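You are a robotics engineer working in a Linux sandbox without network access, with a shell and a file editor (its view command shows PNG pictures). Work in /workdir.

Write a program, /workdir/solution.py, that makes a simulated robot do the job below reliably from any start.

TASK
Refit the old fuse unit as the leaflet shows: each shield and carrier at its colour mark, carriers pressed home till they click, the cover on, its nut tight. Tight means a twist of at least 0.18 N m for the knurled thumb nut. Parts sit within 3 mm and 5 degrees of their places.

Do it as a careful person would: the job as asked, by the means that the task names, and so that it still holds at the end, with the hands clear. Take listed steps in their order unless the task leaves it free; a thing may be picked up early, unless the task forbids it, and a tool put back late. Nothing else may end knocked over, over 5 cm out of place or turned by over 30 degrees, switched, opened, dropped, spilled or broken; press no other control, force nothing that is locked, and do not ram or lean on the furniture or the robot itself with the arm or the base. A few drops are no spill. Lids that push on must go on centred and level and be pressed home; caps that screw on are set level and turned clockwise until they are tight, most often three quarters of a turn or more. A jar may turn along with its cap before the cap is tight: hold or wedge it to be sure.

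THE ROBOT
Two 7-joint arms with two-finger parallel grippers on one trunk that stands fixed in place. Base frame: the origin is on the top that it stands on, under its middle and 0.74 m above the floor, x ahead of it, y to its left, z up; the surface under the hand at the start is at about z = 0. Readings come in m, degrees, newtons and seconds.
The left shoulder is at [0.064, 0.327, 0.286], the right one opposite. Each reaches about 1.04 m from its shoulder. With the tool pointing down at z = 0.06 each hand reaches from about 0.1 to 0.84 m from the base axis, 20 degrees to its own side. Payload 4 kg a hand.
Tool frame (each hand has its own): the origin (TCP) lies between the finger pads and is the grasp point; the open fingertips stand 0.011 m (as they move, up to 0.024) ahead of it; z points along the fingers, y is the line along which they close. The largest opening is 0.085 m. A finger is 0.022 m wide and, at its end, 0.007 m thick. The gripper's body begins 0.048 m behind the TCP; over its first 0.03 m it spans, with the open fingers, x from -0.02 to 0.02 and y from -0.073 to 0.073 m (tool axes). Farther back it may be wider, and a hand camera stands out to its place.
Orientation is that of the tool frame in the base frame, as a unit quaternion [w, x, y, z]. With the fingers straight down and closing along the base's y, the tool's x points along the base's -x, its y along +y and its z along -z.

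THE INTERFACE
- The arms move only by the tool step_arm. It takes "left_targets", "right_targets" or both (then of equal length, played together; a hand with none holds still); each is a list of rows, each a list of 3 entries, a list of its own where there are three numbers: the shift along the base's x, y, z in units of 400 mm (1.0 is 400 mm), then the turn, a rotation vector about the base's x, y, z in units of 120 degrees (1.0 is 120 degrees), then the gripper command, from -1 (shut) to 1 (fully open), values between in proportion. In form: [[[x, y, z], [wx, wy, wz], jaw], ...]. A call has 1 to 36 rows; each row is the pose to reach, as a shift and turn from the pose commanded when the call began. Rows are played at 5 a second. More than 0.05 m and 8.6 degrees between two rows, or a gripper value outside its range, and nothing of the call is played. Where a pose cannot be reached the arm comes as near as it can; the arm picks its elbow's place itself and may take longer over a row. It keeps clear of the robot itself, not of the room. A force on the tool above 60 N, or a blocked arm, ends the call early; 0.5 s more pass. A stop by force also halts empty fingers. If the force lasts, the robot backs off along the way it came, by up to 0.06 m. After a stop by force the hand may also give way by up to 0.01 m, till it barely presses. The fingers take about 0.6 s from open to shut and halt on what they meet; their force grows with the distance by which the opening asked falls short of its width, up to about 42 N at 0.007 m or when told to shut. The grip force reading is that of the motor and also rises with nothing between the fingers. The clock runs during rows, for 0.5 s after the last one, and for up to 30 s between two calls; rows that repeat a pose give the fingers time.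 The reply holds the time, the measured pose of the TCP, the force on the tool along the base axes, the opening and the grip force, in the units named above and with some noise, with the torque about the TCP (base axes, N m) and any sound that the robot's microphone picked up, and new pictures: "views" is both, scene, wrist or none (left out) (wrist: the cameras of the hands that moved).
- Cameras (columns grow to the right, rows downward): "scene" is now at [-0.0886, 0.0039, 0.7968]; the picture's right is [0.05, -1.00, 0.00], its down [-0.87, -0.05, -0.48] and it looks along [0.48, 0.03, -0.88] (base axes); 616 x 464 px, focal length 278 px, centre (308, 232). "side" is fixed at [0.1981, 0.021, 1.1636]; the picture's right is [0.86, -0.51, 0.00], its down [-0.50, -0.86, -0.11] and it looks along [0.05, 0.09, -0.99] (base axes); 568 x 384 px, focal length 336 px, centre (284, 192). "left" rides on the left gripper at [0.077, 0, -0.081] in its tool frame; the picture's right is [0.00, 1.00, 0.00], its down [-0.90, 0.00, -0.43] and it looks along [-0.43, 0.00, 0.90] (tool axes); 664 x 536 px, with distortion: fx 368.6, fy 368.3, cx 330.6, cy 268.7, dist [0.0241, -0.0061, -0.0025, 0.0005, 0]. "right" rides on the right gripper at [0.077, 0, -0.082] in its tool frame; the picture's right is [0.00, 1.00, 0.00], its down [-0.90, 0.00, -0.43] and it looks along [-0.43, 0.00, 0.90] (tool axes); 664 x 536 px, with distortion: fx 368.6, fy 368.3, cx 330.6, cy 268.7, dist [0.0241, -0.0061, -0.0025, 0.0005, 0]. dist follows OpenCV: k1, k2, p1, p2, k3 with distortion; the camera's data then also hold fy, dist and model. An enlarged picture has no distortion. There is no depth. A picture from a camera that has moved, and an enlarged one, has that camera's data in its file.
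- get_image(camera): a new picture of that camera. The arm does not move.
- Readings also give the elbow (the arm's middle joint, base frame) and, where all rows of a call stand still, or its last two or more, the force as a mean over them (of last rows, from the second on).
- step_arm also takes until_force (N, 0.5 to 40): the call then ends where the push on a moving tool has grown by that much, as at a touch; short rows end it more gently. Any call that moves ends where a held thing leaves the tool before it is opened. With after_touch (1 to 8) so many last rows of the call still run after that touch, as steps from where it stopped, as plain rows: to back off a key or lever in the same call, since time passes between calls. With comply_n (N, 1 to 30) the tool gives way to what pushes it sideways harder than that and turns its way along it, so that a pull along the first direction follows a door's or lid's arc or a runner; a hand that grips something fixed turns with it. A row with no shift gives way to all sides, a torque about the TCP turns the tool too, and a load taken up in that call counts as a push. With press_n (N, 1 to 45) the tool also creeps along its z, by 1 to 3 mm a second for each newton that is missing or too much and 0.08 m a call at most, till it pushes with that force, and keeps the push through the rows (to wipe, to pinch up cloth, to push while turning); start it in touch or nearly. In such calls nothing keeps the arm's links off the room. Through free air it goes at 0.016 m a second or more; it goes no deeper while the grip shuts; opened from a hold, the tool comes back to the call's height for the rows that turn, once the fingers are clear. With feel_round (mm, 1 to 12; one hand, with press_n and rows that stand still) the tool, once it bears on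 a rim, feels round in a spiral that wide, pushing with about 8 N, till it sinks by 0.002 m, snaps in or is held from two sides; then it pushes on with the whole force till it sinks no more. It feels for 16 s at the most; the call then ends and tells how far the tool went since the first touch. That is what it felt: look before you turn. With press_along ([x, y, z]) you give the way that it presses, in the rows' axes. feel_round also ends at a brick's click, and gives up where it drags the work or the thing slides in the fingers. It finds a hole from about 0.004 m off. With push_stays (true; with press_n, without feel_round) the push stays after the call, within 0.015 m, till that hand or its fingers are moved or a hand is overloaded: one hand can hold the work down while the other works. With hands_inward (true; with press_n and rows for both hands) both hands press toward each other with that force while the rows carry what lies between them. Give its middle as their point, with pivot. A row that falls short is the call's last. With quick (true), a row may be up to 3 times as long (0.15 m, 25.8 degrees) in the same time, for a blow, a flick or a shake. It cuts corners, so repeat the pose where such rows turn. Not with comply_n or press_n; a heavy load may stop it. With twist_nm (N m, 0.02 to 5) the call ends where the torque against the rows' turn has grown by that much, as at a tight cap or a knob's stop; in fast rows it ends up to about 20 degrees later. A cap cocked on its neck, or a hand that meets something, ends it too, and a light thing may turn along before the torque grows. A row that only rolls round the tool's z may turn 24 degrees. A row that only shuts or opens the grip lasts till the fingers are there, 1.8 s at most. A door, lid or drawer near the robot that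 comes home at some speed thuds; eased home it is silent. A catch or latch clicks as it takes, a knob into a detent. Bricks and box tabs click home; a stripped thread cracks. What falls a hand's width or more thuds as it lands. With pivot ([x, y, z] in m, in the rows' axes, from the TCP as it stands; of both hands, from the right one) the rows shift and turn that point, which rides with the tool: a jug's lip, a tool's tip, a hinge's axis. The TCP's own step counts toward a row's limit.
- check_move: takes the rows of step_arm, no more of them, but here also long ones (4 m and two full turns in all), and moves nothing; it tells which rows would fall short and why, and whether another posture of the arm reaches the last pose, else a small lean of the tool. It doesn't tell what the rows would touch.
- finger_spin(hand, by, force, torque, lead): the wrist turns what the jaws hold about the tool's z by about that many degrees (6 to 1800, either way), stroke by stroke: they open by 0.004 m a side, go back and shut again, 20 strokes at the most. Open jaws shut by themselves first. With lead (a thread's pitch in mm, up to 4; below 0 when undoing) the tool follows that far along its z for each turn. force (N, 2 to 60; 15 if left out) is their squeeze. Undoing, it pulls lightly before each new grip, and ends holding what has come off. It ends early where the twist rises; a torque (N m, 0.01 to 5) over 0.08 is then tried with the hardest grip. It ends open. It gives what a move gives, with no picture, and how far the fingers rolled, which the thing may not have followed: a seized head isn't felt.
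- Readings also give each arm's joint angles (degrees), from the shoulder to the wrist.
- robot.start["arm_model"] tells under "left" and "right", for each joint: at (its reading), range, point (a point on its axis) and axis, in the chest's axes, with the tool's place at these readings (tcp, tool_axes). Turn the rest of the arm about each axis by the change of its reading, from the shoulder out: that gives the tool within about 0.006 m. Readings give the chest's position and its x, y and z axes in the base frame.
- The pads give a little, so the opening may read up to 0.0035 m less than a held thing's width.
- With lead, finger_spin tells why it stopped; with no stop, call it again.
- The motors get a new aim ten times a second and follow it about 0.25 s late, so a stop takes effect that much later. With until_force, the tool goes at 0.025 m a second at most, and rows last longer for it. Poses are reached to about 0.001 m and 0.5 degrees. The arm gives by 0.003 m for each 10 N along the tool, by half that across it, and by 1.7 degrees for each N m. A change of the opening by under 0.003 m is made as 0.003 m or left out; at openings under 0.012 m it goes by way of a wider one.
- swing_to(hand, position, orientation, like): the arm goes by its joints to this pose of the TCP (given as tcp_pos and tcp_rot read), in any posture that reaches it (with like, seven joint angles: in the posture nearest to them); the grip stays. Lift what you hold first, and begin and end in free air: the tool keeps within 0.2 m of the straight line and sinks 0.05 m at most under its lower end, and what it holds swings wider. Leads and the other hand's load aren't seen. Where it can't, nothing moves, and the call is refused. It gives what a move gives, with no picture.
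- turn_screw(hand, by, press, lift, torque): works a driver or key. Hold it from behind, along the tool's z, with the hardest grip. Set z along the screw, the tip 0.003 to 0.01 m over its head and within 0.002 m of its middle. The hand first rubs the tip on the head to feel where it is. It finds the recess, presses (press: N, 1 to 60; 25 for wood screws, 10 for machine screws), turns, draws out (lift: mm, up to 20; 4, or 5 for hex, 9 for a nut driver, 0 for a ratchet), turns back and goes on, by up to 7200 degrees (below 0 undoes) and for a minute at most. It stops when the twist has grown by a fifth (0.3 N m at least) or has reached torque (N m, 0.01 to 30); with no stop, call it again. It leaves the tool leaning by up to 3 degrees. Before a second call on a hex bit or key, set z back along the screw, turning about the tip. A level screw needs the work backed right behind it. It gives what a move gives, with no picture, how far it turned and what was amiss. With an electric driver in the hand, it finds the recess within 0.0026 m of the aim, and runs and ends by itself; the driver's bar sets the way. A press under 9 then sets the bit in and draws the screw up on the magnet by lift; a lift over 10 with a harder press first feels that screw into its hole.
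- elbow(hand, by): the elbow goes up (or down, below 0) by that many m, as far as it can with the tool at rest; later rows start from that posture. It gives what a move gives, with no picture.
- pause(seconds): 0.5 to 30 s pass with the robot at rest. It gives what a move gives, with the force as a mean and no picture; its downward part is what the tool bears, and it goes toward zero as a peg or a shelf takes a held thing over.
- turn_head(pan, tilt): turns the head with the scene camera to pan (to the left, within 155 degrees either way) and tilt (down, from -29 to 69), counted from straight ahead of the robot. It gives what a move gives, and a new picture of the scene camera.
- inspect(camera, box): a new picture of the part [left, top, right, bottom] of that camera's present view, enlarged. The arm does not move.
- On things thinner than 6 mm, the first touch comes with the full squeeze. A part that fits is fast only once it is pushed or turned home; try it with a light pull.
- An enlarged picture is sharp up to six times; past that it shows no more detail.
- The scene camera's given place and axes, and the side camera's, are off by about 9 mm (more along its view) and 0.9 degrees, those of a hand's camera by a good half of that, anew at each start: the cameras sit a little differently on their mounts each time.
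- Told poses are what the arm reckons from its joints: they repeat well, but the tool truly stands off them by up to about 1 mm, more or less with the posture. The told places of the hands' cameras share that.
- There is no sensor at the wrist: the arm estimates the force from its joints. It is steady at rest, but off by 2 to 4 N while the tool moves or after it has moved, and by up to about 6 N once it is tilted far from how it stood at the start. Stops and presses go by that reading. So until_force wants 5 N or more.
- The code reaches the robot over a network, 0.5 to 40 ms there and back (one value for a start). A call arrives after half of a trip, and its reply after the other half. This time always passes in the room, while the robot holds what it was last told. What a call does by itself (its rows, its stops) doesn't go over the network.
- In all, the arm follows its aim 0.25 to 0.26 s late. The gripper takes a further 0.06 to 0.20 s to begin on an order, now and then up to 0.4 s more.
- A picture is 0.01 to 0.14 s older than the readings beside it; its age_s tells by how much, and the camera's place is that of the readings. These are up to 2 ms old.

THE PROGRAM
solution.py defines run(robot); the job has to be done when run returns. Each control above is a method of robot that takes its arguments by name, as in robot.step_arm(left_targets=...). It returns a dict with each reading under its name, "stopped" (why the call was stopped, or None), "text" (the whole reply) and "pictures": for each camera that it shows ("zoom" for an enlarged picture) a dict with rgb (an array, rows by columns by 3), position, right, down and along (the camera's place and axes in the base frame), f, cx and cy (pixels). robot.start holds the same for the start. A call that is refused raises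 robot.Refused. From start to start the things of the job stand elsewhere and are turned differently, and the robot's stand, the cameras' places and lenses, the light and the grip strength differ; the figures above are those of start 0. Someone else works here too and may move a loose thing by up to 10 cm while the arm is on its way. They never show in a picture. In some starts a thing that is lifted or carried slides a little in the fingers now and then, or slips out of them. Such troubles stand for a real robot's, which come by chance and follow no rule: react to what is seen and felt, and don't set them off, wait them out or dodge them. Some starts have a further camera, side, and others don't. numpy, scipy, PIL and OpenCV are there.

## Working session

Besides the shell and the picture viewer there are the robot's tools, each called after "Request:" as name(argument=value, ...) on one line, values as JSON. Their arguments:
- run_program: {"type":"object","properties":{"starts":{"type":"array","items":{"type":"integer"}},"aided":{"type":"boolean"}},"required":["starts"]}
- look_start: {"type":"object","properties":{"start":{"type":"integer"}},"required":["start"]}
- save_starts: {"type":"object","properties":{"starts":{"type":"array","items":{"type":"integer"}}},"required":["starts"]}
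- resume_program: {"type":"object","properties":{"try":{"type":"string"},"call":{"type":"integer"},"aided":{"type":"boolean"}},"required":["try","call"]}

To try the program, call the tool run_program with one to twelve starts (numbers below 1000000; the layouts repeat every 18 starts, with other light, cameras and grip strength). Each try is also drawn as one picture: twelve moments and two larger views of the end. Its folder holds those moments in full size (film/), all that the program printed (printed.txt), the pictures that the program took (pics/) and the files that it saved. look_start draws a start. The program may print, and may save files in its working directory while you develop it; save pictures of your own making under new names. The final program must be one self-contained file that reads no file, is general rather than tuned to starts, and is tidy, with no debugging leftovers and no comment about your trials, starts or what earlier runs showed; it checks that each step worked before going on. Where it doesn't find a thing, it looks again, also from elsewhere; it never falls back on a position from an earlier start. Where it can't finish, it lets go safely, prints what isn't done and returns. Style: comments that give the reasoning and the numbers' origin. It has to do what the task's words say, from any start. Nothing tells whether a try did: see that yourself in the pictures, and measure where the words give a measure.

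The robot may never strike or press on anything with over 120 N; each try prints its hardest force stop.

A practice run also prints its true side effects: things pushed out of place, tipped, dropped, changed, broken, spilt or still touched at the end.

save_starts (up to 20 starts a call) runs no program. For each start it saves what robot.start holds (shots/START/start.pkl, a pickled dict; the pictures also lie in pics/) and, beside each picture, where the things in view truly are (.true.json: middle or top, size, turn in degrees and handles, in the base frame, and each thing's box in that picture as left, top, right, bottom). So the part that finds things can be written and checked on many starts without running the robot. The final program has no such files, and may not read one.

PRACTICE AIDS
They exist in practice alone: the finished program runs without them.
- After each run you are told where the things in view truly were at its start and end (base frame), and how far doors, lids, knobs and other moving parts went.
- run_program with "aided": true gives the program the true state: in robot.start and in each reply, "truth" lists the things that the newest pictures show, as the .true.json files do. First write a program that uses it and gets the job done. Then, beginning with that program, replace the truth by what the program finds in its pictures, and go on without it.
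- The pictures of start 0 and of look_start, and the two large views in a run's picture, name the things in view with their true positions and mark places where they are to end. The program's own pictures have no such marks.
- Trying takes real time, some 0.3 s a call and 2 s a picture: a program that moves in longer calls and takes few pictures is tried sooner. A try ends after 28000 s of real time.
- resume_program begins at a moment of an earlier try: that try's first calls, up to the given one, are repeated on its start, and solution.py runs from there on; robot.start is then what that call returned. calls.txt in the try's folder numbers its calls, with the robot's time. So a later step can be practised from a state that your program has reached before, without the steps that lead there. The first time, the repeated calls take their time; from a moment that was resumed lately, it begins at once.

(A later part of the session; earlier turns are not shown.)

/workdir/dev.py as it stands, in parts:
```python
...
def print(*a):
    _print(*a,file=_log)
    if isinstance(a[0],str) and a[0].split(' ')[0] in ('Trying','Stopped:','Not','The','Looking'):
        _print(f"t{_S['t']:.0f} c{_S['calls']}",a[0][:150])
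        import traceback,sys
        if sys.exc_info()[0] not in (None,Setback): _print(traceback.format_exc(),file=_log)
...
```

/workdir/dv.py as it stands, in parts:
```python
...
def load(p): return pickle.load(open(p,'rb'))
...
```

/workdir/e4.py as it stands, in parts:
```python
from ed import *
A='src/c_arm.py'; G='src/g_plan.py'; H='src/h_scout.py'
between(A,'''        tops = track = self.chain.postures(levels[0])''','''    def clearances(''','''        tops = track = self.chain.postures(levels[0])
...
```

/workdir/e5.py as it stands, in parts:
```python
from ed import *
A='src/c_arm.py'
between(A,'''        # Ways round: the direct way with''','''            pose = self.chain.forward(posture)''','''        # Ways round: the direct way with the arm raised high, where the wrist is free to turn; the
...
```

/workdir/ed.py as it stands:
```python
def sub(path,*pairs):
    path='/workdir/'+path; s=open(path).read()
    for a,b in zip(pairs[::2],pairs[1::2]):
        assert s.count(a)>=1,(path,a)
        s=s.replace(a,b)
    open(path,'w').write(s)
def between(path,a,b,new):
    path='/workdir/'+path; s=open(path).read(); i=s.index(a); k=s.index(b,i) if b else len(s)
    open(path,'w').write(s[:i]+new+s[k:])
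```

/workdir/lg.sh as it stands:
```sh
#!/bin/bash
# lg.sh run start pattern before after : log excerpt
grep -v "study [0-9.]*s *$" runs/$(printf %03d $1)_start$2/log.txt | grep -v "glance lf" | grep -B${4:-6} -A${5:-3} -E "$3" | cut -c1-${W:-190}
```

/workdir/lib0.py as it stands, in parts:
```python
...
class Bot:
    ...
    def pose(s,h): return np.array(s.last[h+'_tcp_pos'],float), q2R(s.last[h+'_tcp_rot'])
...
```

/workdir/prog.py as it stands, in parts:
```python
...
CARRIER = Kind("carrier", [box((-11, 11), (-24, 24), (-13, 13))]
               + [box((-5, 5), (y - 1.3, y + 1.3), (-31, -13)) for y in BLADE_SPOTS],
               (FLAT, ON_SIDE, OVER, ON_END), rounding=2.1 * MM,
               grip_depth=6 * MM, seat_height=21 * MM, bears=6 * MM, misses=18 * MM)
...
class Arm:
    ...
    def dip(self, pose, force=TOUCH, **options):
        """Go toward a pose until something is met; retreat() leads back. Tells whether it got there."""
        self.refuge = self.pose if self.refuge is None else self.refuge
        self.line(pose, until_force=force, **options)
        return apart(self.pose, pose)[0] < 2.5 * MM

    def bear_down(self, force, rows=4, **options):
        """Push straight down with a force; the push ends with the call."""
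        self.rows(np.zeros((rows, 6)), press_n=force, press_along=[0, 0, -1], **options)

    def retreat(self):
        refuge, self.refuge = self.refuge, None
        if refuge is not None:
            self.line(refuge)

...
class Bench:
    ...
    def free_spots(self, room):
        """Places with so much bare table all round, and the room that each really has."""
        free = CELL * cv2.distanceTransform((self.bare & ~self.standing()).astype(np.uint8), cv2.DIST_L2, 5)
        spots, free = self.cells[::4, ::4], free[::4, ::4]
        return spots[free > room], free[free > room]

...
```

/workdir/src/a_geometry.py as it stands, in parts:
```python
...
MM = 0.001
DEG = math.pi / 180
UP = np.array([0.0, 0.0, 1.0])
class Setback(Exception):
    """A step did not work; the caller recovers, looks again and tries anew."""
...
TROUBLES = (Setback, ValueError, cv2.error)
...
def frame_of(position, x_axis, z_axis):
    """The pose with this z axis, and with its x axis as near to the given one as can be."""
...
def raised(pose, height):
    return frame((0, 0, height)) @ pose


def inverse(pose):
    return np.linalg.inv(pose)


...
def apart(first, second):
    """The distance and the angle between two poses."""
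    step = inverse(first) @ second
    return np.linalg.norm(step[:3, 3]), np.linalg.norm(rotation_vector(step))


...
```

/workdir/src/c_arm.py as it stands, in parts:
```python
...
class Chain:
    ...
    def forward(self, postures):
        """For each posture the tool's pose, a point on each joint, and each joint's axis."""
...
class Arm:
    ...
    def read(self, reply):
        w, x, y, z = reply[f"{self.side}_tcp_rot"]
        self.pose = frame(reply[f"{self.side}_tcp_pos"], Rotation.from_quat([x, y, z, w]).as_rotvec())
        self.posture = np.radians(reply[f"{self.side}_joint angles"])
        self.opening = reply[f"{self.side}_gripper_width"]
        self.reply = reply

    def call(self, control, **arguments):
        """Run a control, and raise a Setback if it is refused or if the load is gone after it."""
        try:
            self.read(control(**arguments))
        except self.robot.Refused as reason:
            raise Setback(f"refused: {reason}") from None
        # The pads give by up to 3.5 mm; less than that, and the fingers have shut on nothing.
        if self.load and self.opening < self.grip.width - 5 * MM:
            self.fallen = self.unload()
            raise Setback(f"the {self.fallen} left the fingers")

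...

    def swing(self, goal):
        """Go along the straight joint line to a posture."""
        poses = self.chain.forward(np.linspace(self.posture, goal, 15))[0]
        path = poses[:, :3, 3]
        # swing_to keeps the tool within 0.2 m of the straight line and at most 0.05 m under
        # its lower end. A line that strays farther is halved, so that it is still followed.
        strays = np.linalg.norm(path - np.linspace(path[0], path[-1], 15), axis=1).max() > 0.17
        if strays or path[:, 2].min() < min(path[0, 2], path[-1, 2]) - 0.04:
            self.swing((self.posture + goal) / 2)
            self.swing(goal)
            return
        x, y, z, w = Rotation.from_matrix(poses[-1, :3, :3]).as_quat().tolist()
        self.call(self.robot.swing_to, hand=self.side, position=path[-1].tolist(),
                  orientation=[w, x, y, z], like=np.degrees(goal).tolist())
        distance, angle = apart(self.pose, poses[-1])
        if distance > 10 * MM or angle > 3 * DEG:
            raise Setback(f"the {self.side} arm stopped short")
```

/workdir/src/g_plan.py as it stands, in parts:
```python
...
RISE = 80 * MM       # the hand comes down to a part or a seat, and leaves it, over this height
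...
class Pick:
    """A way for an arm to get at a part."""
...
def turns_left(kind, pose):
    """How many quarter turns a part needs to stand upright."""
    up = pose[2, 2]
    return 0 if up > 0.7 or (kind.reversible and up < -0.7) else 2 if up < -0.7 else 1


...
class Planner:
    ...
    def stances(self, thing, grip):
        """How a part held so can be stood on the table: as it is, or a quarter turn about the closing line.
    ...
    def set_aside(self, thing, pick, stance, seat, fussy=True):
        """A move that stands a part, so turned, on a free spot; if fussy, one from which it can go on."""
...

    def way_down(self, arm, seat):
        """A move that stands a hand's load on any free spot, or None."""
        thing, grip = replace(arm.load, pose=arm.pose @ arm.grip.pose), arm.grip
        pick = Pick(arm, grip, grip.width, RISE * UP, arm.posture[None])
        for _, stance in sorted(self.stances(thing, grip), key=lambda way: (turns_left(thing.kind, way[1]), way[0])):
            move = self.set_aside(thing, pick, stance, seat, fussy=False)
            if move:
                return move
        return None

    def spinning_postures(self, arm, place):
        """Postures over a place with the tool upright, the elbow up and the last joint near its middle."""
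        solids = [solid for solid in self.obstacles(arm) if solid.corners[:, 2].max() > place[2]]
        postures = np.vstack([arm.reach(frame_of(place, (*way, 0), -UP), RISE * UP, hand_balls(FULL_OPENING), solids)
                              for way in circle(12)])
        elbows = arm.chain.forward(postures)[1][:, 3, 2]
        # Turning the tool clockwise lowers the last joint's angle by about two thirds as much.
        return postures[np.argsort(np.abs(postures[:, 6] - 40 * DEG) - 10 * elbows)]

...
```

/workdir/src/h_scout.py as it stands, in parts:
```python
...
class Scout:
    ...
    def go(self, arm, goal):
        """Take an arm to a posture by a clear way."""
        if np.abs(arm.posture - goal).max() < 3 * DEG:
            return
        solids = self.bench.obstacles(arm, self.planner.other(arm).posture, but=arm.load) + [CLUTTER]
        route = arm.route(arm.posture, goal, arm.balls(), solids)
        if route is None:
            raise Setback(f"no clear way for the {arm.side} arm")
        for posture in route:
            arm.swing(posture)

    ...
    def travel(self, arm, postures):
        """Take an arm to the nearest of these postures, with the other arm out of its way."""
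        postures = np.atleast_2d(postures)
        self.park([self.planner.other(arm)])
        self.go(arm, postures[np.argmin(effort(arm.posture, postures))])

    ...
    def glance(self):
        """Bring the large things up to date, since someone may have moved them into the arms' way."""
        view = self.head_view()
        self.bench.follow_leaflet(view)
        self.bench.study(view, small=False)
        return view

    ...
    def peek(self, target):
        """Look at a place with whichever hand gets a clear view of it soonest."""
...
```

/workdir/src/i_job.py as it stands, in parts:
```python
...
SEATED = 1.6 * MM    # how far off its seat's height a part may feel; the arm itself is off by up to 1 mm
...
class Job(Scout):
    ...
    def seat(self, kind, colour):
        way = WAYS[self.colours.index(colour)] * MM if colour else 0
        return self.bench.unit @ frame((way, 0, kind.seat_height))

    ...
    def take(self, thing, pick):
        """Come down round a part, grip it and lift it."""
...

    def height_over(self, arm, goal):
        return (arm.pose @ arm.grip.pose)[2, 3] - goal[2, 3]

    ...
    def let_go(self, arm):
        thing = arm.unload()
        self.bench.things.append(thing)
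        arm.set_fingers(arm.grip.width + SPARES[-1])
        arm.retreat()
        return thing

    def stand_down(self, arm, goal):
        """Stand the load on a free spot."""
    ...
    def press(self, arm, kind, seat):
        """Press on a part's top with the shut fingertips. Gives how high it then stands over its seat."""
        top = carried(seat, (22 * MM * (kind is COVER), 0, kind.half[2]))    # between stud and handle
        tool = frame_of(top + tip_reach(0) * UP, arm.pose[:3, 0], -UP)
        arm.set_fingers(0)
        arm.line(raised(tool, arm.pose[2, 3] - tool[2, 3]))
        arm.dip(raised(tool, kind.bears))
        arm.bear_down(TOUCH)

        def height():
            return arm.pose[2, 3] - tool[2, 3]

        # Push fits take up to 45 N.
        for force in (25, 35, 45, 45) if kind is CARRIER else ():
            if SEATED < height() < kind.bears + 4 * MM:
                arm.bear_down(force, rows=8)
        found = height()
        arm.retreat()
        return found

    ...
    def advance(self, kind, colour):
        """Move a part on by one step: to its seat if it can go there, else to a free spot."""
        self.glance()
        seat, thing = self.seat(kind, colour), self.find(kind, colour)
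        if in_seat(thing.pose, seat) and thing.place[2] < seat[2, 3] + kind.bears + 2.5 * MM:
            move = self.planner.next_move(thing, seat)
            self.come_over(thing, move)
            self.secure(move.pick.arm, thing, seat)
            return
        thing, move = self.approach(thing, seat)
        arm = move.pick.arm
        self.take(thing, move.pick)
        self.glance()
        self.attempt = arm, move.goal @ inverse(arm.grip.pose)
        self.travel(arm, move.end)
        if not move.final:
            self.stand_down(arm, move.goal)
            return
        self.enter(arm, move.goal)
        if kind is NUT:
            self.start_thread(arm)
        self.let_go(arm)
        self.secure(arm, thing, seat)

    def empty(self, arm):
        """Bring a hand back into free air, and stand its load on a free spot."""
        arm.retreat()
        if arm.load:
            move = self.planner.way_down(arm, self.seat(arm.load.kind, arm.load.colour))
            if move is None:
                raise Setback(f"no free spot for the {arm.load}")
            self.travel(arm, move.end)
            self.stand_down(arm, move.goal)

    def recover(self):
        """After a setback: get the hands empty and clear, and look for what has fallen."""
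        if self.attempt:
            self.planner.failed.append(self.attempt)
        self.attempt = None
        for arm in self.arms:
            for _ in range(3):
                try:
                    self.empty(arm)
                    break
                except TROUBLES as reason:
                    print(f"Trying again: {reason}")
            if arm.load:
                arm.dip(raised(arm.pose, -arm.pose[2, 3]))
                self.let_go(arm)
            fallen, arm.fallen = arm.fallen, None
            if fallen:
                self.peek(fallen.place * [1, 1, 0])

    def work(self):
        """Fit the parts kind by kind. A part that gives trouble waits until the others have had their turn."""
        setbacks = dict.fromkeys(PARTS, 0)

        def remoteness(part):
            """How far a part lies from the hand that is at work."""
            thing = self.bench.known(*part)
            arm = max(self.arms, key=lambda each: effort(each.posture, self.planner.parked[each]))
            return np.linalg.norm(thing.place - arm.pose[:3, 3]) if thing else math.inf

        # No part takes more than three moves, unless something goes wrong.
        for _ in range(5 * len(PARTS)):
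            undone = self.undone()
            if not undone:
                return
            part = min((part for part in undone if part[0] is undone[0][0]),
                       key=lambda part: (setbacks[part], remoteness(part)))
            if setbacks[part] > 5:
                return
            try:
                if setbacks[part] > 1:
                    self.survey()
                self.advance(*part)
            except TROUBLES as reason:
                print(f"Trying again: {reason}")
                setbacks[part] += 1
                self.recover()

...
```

Request:
resume_program(try="runs/018_start1", call=380)

```text
start 1: the program ran to its end; ended at 649 s after 18 calls; force stops 0; side effects: fu carrier5 is still touched; picture: runs/019_start1/film.png
truly, at the start (base frame, m): fuse shield middle [0.159, 0.304, 0.006], turned -121.0 degrees; fuse shield middle [0.386, 0.628, 0.006], turned 108.0 degrees; fuse shield middle [0.174, 0.402, 0.006], turned -119.0 degrees; fuse shield middle [0.355, 0.397, 0.006], turned -80.0 degrees; fuse shield middle [0.179, 0.544, 0.006], turned 154.0 degrees; fuse shield middle [0.257, 0.502, 0.006], turned -78.0 degrees; fuse cover middle [0.539, 0.386, 0.029], turned 164.0 degrees; fuse carrier middle [0.346, -0.158, 0.026], turned -90.0 degrees; fuse carrier middle [0.147, 0.035, 0.011], turned 88.0 degrees; fuse carrier middle [0.346, -0.211, 0.026], turned -90.0 degrees; fuse carrier middle [0.139, -0.15, 0.011], turned -115.0 degrees; fuse carrier middle [0.294, -0.3, 0.011], turned -121.0 degrees; fuse carrier middle [0.412, -0.118, 0.011], turned 90.0 degrees; knurled thumb nut middle [0.045, -0.198, 0.008], turned -46.0 degrees; fuse unit leaflet middle [0.564, 0.015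, 0.133], turned -94.0 degrees; carrier holder middle [0.305, -0.158, 0.011], turned -90.0 degrees
truly, at the end (base frame, m): fuse shield middle [0.295, 0.283, 0.044], turned -90.0 degrees; fuse shield middle [0.295, 0.241, 0.044], turned 90.0 degrees; fuse shield middle [0.295, 0.199, 0.044], turned -91.0 degrees; fuse shield middle [0.295, 0.151, 0.044], turned -90.0 degrees; fuse shield middle [0.295, 0.109, 0.044], turned 90.0 degrees; fuse shield middle [0.295, 0.067, 0.044], turned -90.0 degrees; fuse cover middle [0.539, 0.386, 0.029], turned 164.0 degrees; fuse carrier middle [0.346, -0.158, 0.026], turned -90.0 degrees; fuse carrier middle [0.563, -0.025, 0.026], turned -167.0 degrees; fuse carrier middle [0.346, -0.211, 0.026], turned -90.0 degrees; fuse carrier middle [0.139, -0.15, 0.011], turned -115.0 degrees; fuse carrier middle [0.294, -0.3, 0.011], turned -121.0 degrees; fuse carrier middle [0.478, -0.363, 0.287], turned 150.0 degrees; knurled thumb nut middle [0.045, -0.198, 0.008], turned -46.0 degrees; carrier holder middle [0.305, -0.158, 0.011], turned -90.0 degrees
[-39.1   8.6   4.6 124.7 114.5 -61.7  -6.7]
goal REFUSED [-39.   9.   5. 125. 114. -62.  -7.] [  9.  31.   0. 126. 113.  26.  33.] [ 569.9 -374.8  121.7]
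nolike OK [-39.   9.   5. 125. 114. -62.  -7.] -> [ 21.  31.  16. 126. 119.  18.  25.] [ 569.9 -374.8  121.7] 5.7
 OK [ 21.  31.  16. 126. 119.  18.  25.] -> [-37.   9.   7. 125. 114. -62.  -6.] [ 464.6 -371.9  300.3] 5.9
s0.95 REFUSED [-37.   9.   7. 125. 114. -62.  -6.] [  7.  30.   0. 126. 113.  22.  31.] [ 565.2 -378.4  119.8]
s0.9 OK [-37.   9.   7. 125. 114. -62.  -6.] -> [  4.  29.   1. 126. 115.  17.  27.] [ 560.5 -381.1  119.2] 6.3
rest OK [  4.  29.   1. 126. 115.  17.  27.] -> [  9.  31.   0. 126. 113.  26.  33.] [ 569.9 -374.8  121.7] 1.2
reached
 REFUSED [  9.  31.   0. 126. 113.  26.  33.] [-39.   9.   5. 125. 114. -62.  -7.] [ 464.6 -371.9  300.3]
 OK [  9.  31.   0. 126. 113.  26.  33.] -> [-14.  20.   4. 125. 114. -19.  14.] [ 524.2 -383.8  158.8] 2.9
 OK [-14.  20.   4. 125. 114. -19.  14.] -> [-38.   9.   5. 125. 115. -62.  -7.] [ 464.6 -371.9  300.3] 2.9
[0, 0, 0, -4, 0, 0, 0] REFUSED [-38.   9.   5. 125. 115. -62.  -7.] [  9.  31.   0. 122. 113.  26.  33.] [ 605.4 -369.2  142.5]
[0, 0, 0, 0, 0, 15, 0] REFUSED [-38.   9.   5. 125. 115. -62.  -7.] [  9.  31.   0. 126. 113.  41.  33.] [ 586.3 -435.   173. ]
[0, 0, 0, 0, 0, -20, 0] OK [-38.   9.   5. 125. 115. -62.  -7.] -> [  8.  31.  -2. 126. 110.   6.  36.] [ 529.8 -284.9   78.6] 5.6
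 OK [  8.  31.  -2. 126. 110.   6.  36.] -> [-38.   9.   6. 124. 115. -62.  -7.] [ 464.6 -371.9  300.3] 5.6
[0, 0, 0, 0, 0, 0, 60] REFUSED [-38.   9.   6. 124. 115. -62.  -7.] [  9.  31.   0. 126. 113.  26.  93.] [ 569.9 -374.8  121.7]
[0, 0, 0, 0, 0, 0, -60] REFUSED [-38.   9.   6. 124. 115. -62.  -7.] [  9.  31.   0. 126. 113.  26. -27.] [ 569.9 -374.8  121.7]
[0, -5, 0, 0, 0, 0, 0] REFUSED [-38.   9.   6. 124. 115. -62.  -7.] [  9.  26.   0. 126. 113.  26.  33.] [ 582.2 -372.9  165.6]
[-10, 0, 0, 0, 0, 0, 0] REFUSED [-38.   9.   6. 124. 115. -62.  -7.] [ -1.  31.   0. 126. 113.  26.  33.] [ 554.4 -462.7  121.7]
```

```bash
cd /workdir; for s in 0 1 2 3 4 5; do echo "== $s"; grep PRESS runs/016_start$s/log.txt | awk '{printf "%s%s ", substr($2,1,2), $3}'; echo; grep "  load" runs/016_start$s/log.txt | python3 -c "
import sys,re
for l in sys.stdin:
    m=re.findall(r'\[([-0-9. e]+)\]',l); a=[float(x) for x in m[0].split()]; b=[float(x) for x in m[1].split()]
    if max(map(abs,a))>1.8 or max(map(abs,b))>3.5: print('   ',l.strip()[:130])
"; grep -c "'by': 120" runs/016_start$s/log.txt;  grep "'by': 120" runs/016_start$s/log.txt | tail -3 | cut -c1-260; done
```

```text
== 0
sh-0.4 sh-0.6 sh-0.5 sh-0.5 sh-0.7 sh-0.5 ca-0.8 ca-0.6 ca-0.7 ca-0.7 ca-0.8 ca-0.7 co0.1 nu-0.3 
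19
   call {'by': 120, 'lead': 0.8, 'torque': 0.25} z 112.6-> [294.9  75.  112.4] [ 0.6 -1.6 -0.4] [  5.  37. -61. 120.  44.  49. 118.] ['fingers rolled: 120.0', 'strokes: 2']
   call {'by': 120, 'lead': 0.8, 'torque': 0.25} z 113.4-> [294.6  74.7 113.7] [ 1.9 -0.3  0.9] [ 19.  28. -38. 120.  27.  41.  53.] ['fingers rolled: 88.0', 'strokes: 3']
   call {'by': 120, 'lead': 0.8, 'torque': 0.25} z 112.4-> [295.1  75.5 112.1] [ 0.9 -0.8  0.3] [ 25.  26. -29. 120.  20.  39.  27.] ['fingers rolled: 2.0', 'strokes: 2']
== 1
sh-0.2 sh-0.5 sh-0.4 sh-0.3 sh-0.3 sh-0.4 ca-0.3 ca-0.2 ca-0.2 ca-0.4 ca-0.1 
0
== 2
sh-0.9 sh-0.7 sh-0.6 sh-0.7 sh-0.9 sh-0.7 ca-0.9 ca-0.6 ca-0.9 ca-0.5 ca-0.8 ca-0.6 co-0.2 nu-0.1 
    [s42 c170 t292]   load yellow shield shift [0.9 0.4 2.6] [-0.   0.3  0. ] share 1.0 3 w 0.0519
    [s63 c282 t479]   load grey shield shift [0.5 0.4 2. ] [-0.   0.5  0. ] share 0.97 3 w 0.0519
    [s69 c314 t532]   load yellow carrier shift [-0.6  0.2 -0.8] [ 0.1  4.1 -0. ] share 0.97 3 w 0.0219
19
   call {'by': 120, 'lead': 0.8, 'torque': 0.25} z 112.7-> [ 295.7 -126.   112.4] [-1.2  1.   0.6] [ 51.  19.  13. 128.  -7.  34. -93.] ['fingers rolled: 120.0', 'strokes: 2']
   call {'by': 120, 'lead': 0.8, 'torque': 0.25} z 112.5-> [ 295.4 -125.5  112. ] [-0.5  1.1 -0.3] [ 34.  20.  -8. 127.   5.  34. -26.] ['fingers rolled: 87.0', 'strokes: 3']
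   call {'by': 120, 'lead': 0.8, 'torque': 0.25} z 112.6-> [ 296.2 -124.1  112.5] [-0.5  1.1 -0.4] [ 27.  20. -18. 126.  10.  34.   2.] ['fingers rolled: 2.0', 'strokes: 2']
== 3
sh-0.4 sh-0.7 sh-1.1 sh-0.4 sh-0.5 sh-0.4 ca-0.5 ca-0.7 ca-0.5 ca-1.3 ca-1.1 ca-0.8 co0.2 nu-0.3 
19
   call {'by': 120, 'lead': 0.8, 'torque': 0.25} z 112.2-> [294.1  75.4 112.1] [-0.6  2.4  1.6] [ 66.  34.   9.  98.  -7.  48. -84.] ['fingers rolled: 120.0', 'strokes: 2']
   call {'by': 120, 'lead': 0.8, 'torque': 0.25} z 113.0-> [293.2  75.  112.5] [1.1 1.5 1.4] [ 54.  34.  -9.  98.   6.  48. -32.] ['fingers rolled: 100.0', 'strokes: 3']
   call {'by': 120, 'lead': 0.8, 'torque': 0.25} z 112.3-> [293.7  75.2 111.8] [0.  0.7 0.6] [ 47.  36. -20.  98.  15.  49.   2.] ['fingers rolled: 11.0', 'strokes: 2']
== 4
sh-0.5 sh-0.3 sh-0.5 sh-0.5 sh-0.4 sh-0.5 ca-0.4 ca-1.0 ca-0.6 ca-0.6 ca-0.4 ca-0.5 co-0.1 nu0.0 
    [s97 c469 t729]   load green carrier shift [0.2 0.1 1.5] [-0.   4.2  0. ] share 0.79 3 w 0.048
20
   call {'by': 120, 'lead': 0.8, 'torque': 0.25} z 112.0-> [295.6 175.  112. ] [-1.   0.4  0.7] [ -2.  22. -44. 131.  27.  35.  80.] ['fingers rolled: 67.0', 'strokes: 3']
   call {'by': 120, 'lead': 0.8, 'torque': 0.25} z 112.5-> [295.3 174.4 112.3] [ 0.4 -0.8  0.8] [ 15.  18. -22. 132.  12.  32.  17.] ['fingers rolled: 31.0', 'strokes: 2']
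   call {'by': 120, 'lead': 0.8, 'torque': 0.25} z 112.2-> [295.  175.4 112.1] [ 0.4 -1.7 -0.6] [ 16.  18. -21. 132.  12.  32.  14.] ['fingers rolled: 0.0', 'strokes: 2']
== 5
sh-0.4 sh-0.6 sh-0.5 sh-0.4 sh-0.7 sh-0.5 ca-0.6 ca1.1 ca-0.6 ca-0.4 ca-0.7 ca-0.6 co0.1 nu0.1 
19
   call {'by': 120, 'lead': 0.8, 'torque': 0.25} z 112.4-> [ 295.1 -225.5  112.1] [-0.1 -0.5 -0.9] [ 33.  14.  11. 136.  -5.  30. -78.] ['fingers rolled: 120.0', 'strokes: 2']
   call {'by': 120, 'lead': 0.8, 'torque': 0.25} z 112.1-> [ 295.3 -224.9  111.8] [ 0.2 -0.2 -0.5] [ 22.  14.  -3. 136.   2.  30. -27.] ['fingers rolled: 100.0', 'strokes: 3']
   call {'by': 120, 'lead': 0.8, 'torque': 0.25} z 112.2-> [ 295.4 -224.8  112.3] [ 1.  -0.4 -0.6] [ 12.  15. -15. 136.   7.  30.  13.] ['fingers rolled: 9.0', 'strokes: 2']
```

```bash
cd /workdir && W=230 ./lg.sh 16 5 "PRESS carrier 1.1" 14 1; W=230 ./lg.sh 16 3 "PRESS carrier -1.3" 9 1;  for s in 0 2 3 4 5; do grep -c "heard.*snap" runs/016_start$s/log.txt; done; grep -h heard runs/016_start*/log.txt | awk '{print $2,$3}' | sort | uniq -c
```

```text
   call {'press_n': 35} z 104.7-> [ 293.8 -331.7   99.8] [-4.2  2.1 34.5] [ -1.  14.  -0. 141.  -0.  25. -89.] []
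   PRESS carrier -0.6
[s64 c268 t426] === advance green carrier
   plan gn.caF(264,-559,34|0.44) right FINAL lean 0 w48 o70 flaw0.0 0.1s
[s66 c272 t431] study 1.1s .hoF(305,-557,10|0.95) rd.caS(92,-486,11|0.92) gn.caF(264,-557,34|0.76) gy.caF(264,-611,34|1.00)
   plan gn.caF(264,-557,34|0.76) right FINAL lean 0 w48 o70 flaw0.0 0.1s
[s68 c283 t448]   load green carrier shift [ 0.6 -0.   0. ] [ 0.1  1.2 -0.1] share 0.92 3 w 0.048
   unit [-0.6  0.  -0.7] [0.1 0.  0. ]
   aim [23.4  0.1 -0.7] [ 0.1  0.  -0.1] share 0.99
   stopped: in row 9 (right hand): the force on the tool changed by as much as was asked step_arm c 289
   lower gap 5.0 off [-0.1 -0.   5. ] [-0.1 -0.1 -0.2] F [-1.  -2.1 13.1] t 458.7
   let go right [23.5  0.1 25.3]
[s69 c293 t462]   check [-0.5 -0.3  5.2] [ 0.  -0.2 -0.6] 0.84
   call {'press_n': 25} z 105.6-> [ 296.1 -248.   101.5] [-0.8 -0.2 18.6] [  19.   15.    1.  139.   -0.   26. -109.] []
   PRESS carrier 1.1
[s70 c299 t472] === advance red carrier
   unit [ 1.2 -0.1 -0.2] [ 0.1 -0.  -0. ]
   aim [-65.7  -0.4  -0.3] [ 0.1 -0.  -0.2] share 0.81
   stopped: in row 8 (right hand): the force on the tool changed by as much as was asked step_arm c 451
   lower gap 5.9 off [ 0.8 -0.8  5.9] [-0.2 -0.1 -0.2] F [-1.6 -0.3 14. ] t 705.7
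   let go right [-66.5   0.4  26.6]
[s91 c455 t708]   check [-0.4  0.2  5.2] [-0.   0.4 -0.1] 0.76
   call {'press_n': 25} z 105.8-> [293.8 143.2 104.3] [-3.2 -4.2 24.3] [62. 41. -3. 85.  3. 54. 25.] []
   heard snap step_arm c 461
   call {'press_n': 35} z 104.3-> [293.2 142.4  99.1] [-5.6 -8.2 34.7] [62. 42. -3. 86.  3. 53. 25.] []
   PRESS carrier -1.3
[s92 c462 t720] === advance blue carrier
6
6
6
6
5
     34 snap step_arm
```

```bash
cd /workdir && for s in 0 1 2 3 4 5; do grep -A1 "heard snap" runs/016_start$s/log.txt | grep -o "press_n': [0-9]*" | awk '{printf "%s ", $2}'; echo; done; grep -h "press_n': 45" runs/016_start*/log.txt | cut -c1-150; cat src/b_models.py | sed -n 60,173p
```

```text
25 25 25 25 25 35 
25 25 35 25 25 
35 35 25 25 25 25 
35 25 35 35 25 25 
25 35 25 35 25 25 
35 25 25 35 25 
    solids: list                 # its body first, round the origin
    rests: tuple = (FLAT,)       # the ways in which it can lie
    holes: list = field(default_factory=list)
    rounding: float = 0.0        # of its body's edges
    reversible: bool = False     # the same when turned over
    grip_depth: float = 0.0      # how far the fingertips go below the body's middle
    seat_height: float = 0.0     # of the body's middle over the unit's face, when fitted
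    bears: float = 0.0           # how high over its seat it rests when it has just been put in
    misses: float = 0.0          # and how high if it has missed its way in

    @cached_property
    def edges(self):
        return np.concatenate([solid_edges(self.solids[0], self.rounding), *map(solid_edges, self.solids[1:])]
                              + [patch_edges(hole, face) for hole in self.holes for face in (1, -1)])

    @cached_property
    def cores(self):
        """Its solids, shrunk so that they hide its far edges and not its near ones."""
        return [solid.grown(-0.4 * MM - (solid is self.solids[0]) * self.rounding / 2) for solid in self.solids]

    @cached_property
    def corners(self):
        return np.vstack([solid.corners for solid in self.solids])

    @property
    def half(self):
        return self.solids[0].half

    def lowest(self, pose):
        return carried(pose, self.corners)[:, 2].min()

    def resting(self, turn, x, y, level):
        """The pose of such a thing when it stands turned like this on a surface at this level."""
        pose = frame((x, y, 0))
        pose[:3, :3] = turn[:3, :3]
        return raised(pose, level - self.lowest(pose))


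BLADE_SPOTS = (-15, 15)
SHIELD = Kind("shield", [box((-13, 13), (-26, 26), (-6, 6))], (FLAT, ON_SIDE, ON_END),
              [box((-5.5, 5.5), (y - 1.75, y + 1.75), (-6, 6)) for y in BLADE_SPOTS], 1.3 * MM, reversible=True,
              grip_depth=1.3 * MM, seat_height=2 * MM, misses=4 * MM)
CARRIER = Kind("carrier", [box((-11, 11), (-24, 24), (-13, 13))]
               + [box((-5, 5), (y - 1.3, y + 1.3), (-31, -13)) for y in BLADE_SPOTS],
               (FLAT, ON_SIDE, OVER, ON_END), rounding=2.1 * MM,
               grip_depth=6 * MM, seat_height=21 * MM, bears=6 * MM, misses=18 * MM)
COVER = Kind("cover", [box((-135, 135), (-37, 37), (-21.2, 21.2))]
             + [box((x - 25, x + 25), (-7, 7), (21.2, 36.5)) for x in (-67, 67)],
             holes=[post(3.5, (18, 21.2))], seat_height=21.2 * MM, misses=10.4 * MM)
NUT = Kind("nut", [post(13, (-5.25, 5.25)), post(7, (-9.75, -5.25))], (FLAT, OVER, ON_END),
           [post(3.3, (-9.75, 5.25))], grip_depth=6 * MM, seat_height=52.3 * MM, bears=5.6 * MM, misses=8.4 * MM)
HOLDER = Kind("holder", [box((-75, 75), (-70, 70), (-11, 11))])


@dataclass(eq=False)
class Thing:
    """A loose thing as it was last seen."""
    kind: Kind
    colour: str
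    pose: np.ndarray
    match: float = 0.0           # how well the picture bore it out, from 0 to 1
    grain: float = MM            # the size of a pixel on it
    seated: bool = False
    shades: tuple = ()           # of a white or grey part: how white each view found it

    def __str__(self):
        return f"{self.colour} {self.kind.name}".strip()

    @property
    def place(self):
        return self.pose[:3, 3]

    @property
    def trust(self):
        return self.match / math.sqrt(self.grain)

    def solids(self, margin=0.0):
        return placed(self.kind.solids, self.pose, margin)

    def add_shades(self, shades):
        """A shadow can make white look grey, so all views of a pale part have a say."""
        self.shades += shades
        if self.shades:
            self.colour = "white" if np.mean(self.shades) > 0 else "grey"


# The unit. Its frame stands on its face at the foot of the stud, x toward the main switch.
FACE_HEIGHT = 42 * MM
WAYS = (-108, -66, -24, 24, 66, 108)
CASE = box((-154, 204.5), (-61.5, 47.5), (-30, 0))
BOARD = box((-172, 222), (-77, 63), (-42, -30))
SWITCH = box((155, 195), (-30, 30), (0, 12))
LEVER = box((164, 186), (-24, 0), (12, 28))
STUD = post(2.75, (0, 51))
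RIBS = [box((-132, 132), (side * 37.5, side * 41), (0, 3)) for side in (-1, 1)]
MARKS = [box((x - 18.5, x + 18.5), (-52.5, -41.6), (0.2, 0.2)) for x in WAYS]
POCKETS = [box((x - 13.5, x + 13.5), (-26.5, 26.5), (-4, 0)) for x in WAYS]
SLOTS = [box((x - 6, x + 6), (y - 2.4, y + 2.4), (-4, -4)) for x in WAYS for y in BLADE_SPOTS]
UNIT_SOLIDS = [CASE, BOARD, SWITCH, LEVER, STUD, *RIBS]
UNIT_EDGES = np.concatenate([patch_edges(patch) for patch in MARKS + POCKETS + SLOTS])

# The leaflet leans on its stand like a tent, 420 wide, 193 deep and 265 high. Its frame stands on
# the middle of its front foot, x away from the robot.
LEAFLET_HALF_WIDTH = 210
LEAFLET_SOLIDS = [box((-2, 2), (-LEAFLET_HALF_WIDTH, LEAFLET_HALF_WIDTH), (0, math.hypot(run, 265)))
                  .at(frame((foot * MM, 0, 0), (0, math.atan2(run, 265), 0)))
                  for foot, run in ((0, 125), (193, -68))]

# The robot's own mast: foot, ball joint, bracket, pole and head.
MAST = [post(51, (0, 36)), post(36, (36, 90)), box((-130, 74), (-24, 24), (82, 108)),
        rod((0.02, 0, 0.1), (-0.13, 0, 0.75), 0.025), box((-200, -30), (-90, 90), (720, 880))]
TABLE = box((-100, 800), (-1300, 1300), (-100, 0))
WALL = box((720, 900), (-1500, 1500), (0, 1500))
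CLUTTER = box((-100, 800), (-1300, 1300), (0, 60))    # any loose thing, seen or not, is lower
```

```bash
cd /workdir && cat ed.py | head -20 && python3 - <<'E'
from ed import *
between('src/c_arm.py','    def swing(self, goal):','\0','') if False else None
s=open('src/c_arm.py').read()
i=s.index('    def swing(self, goal):')
s=s[:i]+'''    def swing(self, goal):
        """Go along the straight joint line to a posture."""
        poses = self.chain.forward(np.linspace(self.posture, goal, 15))[0]
        path = poses[:, :3, 3]
        x, y, z, w = Rotation.from_matrix(poses[-1, :3, :3]).as_quat().tolist()
        # swing_to keeps the tool within 0.2 m of the straight line and at most 0.05 m under its lower
        # end. A line that strays farther is halved, and so is a long one that is refused all the same.
        stray = np.linalg.norm(path - np.linspace(path[0], path[-1], 15), axis=1).max()
        halve = stray > 0.17 or path[:, 2].min() < min(path[0, 2], path[-1, 2]) - 0.04
        if not halve:
            try:
                self.call(self.robot.swing_to, hand=self.side, position=path[-1].tolist(),
                          orientation=[w, x, y, z], like=np.degrees(goal).tolist())
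            except Refusal:
                halve = np.abs(goal - self.posture).max() > 20 * DEG
                if not halve:
                    raise
        if halve:
            self.swing((self.posture + goal) / 2)
            self.swing(goal)
        distance, angle = apart(self.pose, poses[-1])
        if distance > 10 * MM or angle > 3 * DEG:
            raise Setback(f"the {self.side} arm stopped short")
'''
s=s.replace('raise Setback(f"refused: {reason}") from None','raise Refusal(f"refused: {reason}") from None')
open('src/c_arm.py','w').write(s)
E
grep -n -B3 -A8 "class Setback" src/a_geometry.py
```

```text
def sub(path,*pairs):
    path='/workdir/'+path; s=open(path).read()
    for a,b in zip(pairs[::2],pairs[1::2]):
        assert s.count(a)>=1,(path,a)
        s=s.replace(a,b)
    open(path,'w').write(s)
def between(path,a,b,new):
    path='/workdir/'+path; s=open(path).read(); i=s.index(a); k=s.index(b,i) if b else len(s)
    open(path,'w').write(s[:i]+new+s[k:])
24-UP = np.array([0.0, 0.0, 1.0])
25-
26-
27:class Setback(Exception):
28-    """A step did not work; the caller recovers, looks again and tries anew."""
29-
30-
31-# A degenerate picture can also upset a fit or a drawing; that is handled like any setback.
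32-TROUBLES = (Setback, ValueError, cv2.error)
33-
34-
35-# ---------------------------------------------------------------------------- geometry
```

```bash
cd /workdir && python3 - <<'E'
from ed import *
sub('src/a_geometry.py','''# A degenerate picture''','''class Refusal(Setback):
    """The robot refused a call; nothing has moved."""


# A degenerate picture''')
sub('src/h_scout.py','''        if np.abs(arm.posture - goal).max() < 3 * DEG:
            return
        solids''','''        # The arm picks its elbow's place by itself, so a posture is only ever met to a few degrees.
        if np.abs(arm.posture - goal).max() < 8 * DEG and apart(arm.pose, arm.chain.forward(goal)[0][0])[0] < 10 * MM:
            return
        solids''')
between('src/g_plan.py','    def way_down(','    def spinning_postures','''    def way_down(self, arm, seat):
        """A move that stands a hand's load on any free spot, or None."""
        # However the hand is turned just now, the stances are those that it has with its fingers down.
        grip = arm.grip
        thing = replace(arm.load, pose=frame_of(arm.pose[:3, 3], (1, 0, 0), -UP) @ grip.pose)
        pick = Pick(arm, grip, grip.width, RISE * UP, arm.posture[None])
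        for _, stance in sorted(self.stances(thing, grip), key=lambda way: (turns_left(thing.kind, way[1]), way[0])):
            move = self.set_aside(thing, pick, stance, seat, fussy=False)
            if move:
                return move
        return None

''')
sub('src/i_job.py','''        # Push fits take up to 45 N.
        for force in (25, 35, 45, 45) if kind is CARRIER else ():
            if SEATED < height() < kind.bears + 4 * MM:
                arm.bear_down(force, rows=8)
''','''        # Push fits take up to 45 N. A carrier that gives no click under all of that, and yet
        # stands at its seat's height, has clicked before.
        clicked = False
        for force in (25, 35, 45, 45) if kind is CARRIER else ():
            if height() < kind.bears + 4 * MM and not (clicked and height() < SEATED / 2):
                arm.bear_down(force, rows=8)
                clicked |= "snap" in str(arm.reply.get("heard"))
''','''        self.take(thing, move.pick)
        self.glance()
        self.attempt = arm, move.goal @ inverse(arm.grip.pose)
        self.travel(arm, move.end)
''','''        self.take(thing, move.pick)
        self.glance()
        self.carry(arm, move)
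''','''    def height_over(self, arm, goal):''','''    def carry(self, arm, move):
        self.attempt = arm, move.goal @ inverse(arm.grip.pose)
        self.travel(arm, move.end)

    def height_over(self, arm, goal):''')
between('src/i_job.py','    def empty(self, arm):','    def work(self):','''    def note(self, reason):
        """Tell of a setback, and keep the planner from making for the same pose again."""
        print(f"Trying again: {reason}")
        if self.attempt:
            self.planner.failed.append(self.attempt)
        self.attempt = None

    def empty(self, arm):
        """Bring a hand back into free air, and stand its load on a free spot."""
        for _ in range(5):
            try:
                arm.retreat()
                if arm.load:
                    self.glance()
                    move = self.planner.way_down(arm, self.seat(arm.load.kind, arm.load.colour))
                    if move is None:
                        raise Setback(f"no free spot for the {arm.load}")
                    self.carry(arm, move)
                    self.stand_down(arm, move.goal)
                return
            except TROUBLES as reason:
                self.note(reason)
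        # With no way to a chosen spot, the table right below will do, but only if it is bare.
        spots = self.bench.free_spots(0.06)[0]
        if not arm.load or not (np.linalg.norm((spots - arm.pose[:3, 3])[:, :2], axis=1) < 0.03).any():
            raise Setback(f"the {arm.side} hand cannot be brought clear")
        arm.dip(raised(arm.pose, -arm.pose[2, 3]))
        self.let_go(arm)

    def recover(self):
        """After a setback: get the hands empty and clear, and look for what has fallen."""
        for arm in self.arms:
            self.empty(arm)
            fallen, arm.fallen = arm.fallen, None
            if fallen:
                self.peek(fallen.place * [1, 1, 0])

''')
sub('src/i_job.py','''                print(f"Trying again: {reason}")
                setbacks[part] += 1''','''                self.note(reason)
                setbacks[part] += 1''','''                break
            except TROUBLES as reason:
                print(f"Trying again: {reason}")
        else:
            return''','''                break
            except TROUBLES as reason:
                self.note(reason)
        else:
            return''')
E
python3 build.py snap.py dev.py && python3 -c "import solution" ; rm -f log.txt; sed -n '/def go(/,/def park/p' src/h_scout.py
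```

```text
    def go(self, arm, goal):
        """Take an arm to a posture by a clear way."""
        # The arm picks its elbow's place by itself, so a posture is only ever met to a few degrees.
        if np.abs(arm.posture - goal).max() < 8 * DEG and apart(arm.pose, arm.chain.forward(goal)[0][0])[0] < 10 * MM:
            return
        solids = self.bench.obstacles(arm, self.planner.other(arm).posture, but=arm.load) + [CLUTTER]
        route = arm.route(arm.posture, goal, arm.balls(), solids)
        if route is None:
            raise Setback(f"no clear way for the {arm.side} arm")
        for posture in route:
            arm.swing(posture)

    def park(self, arms):
```

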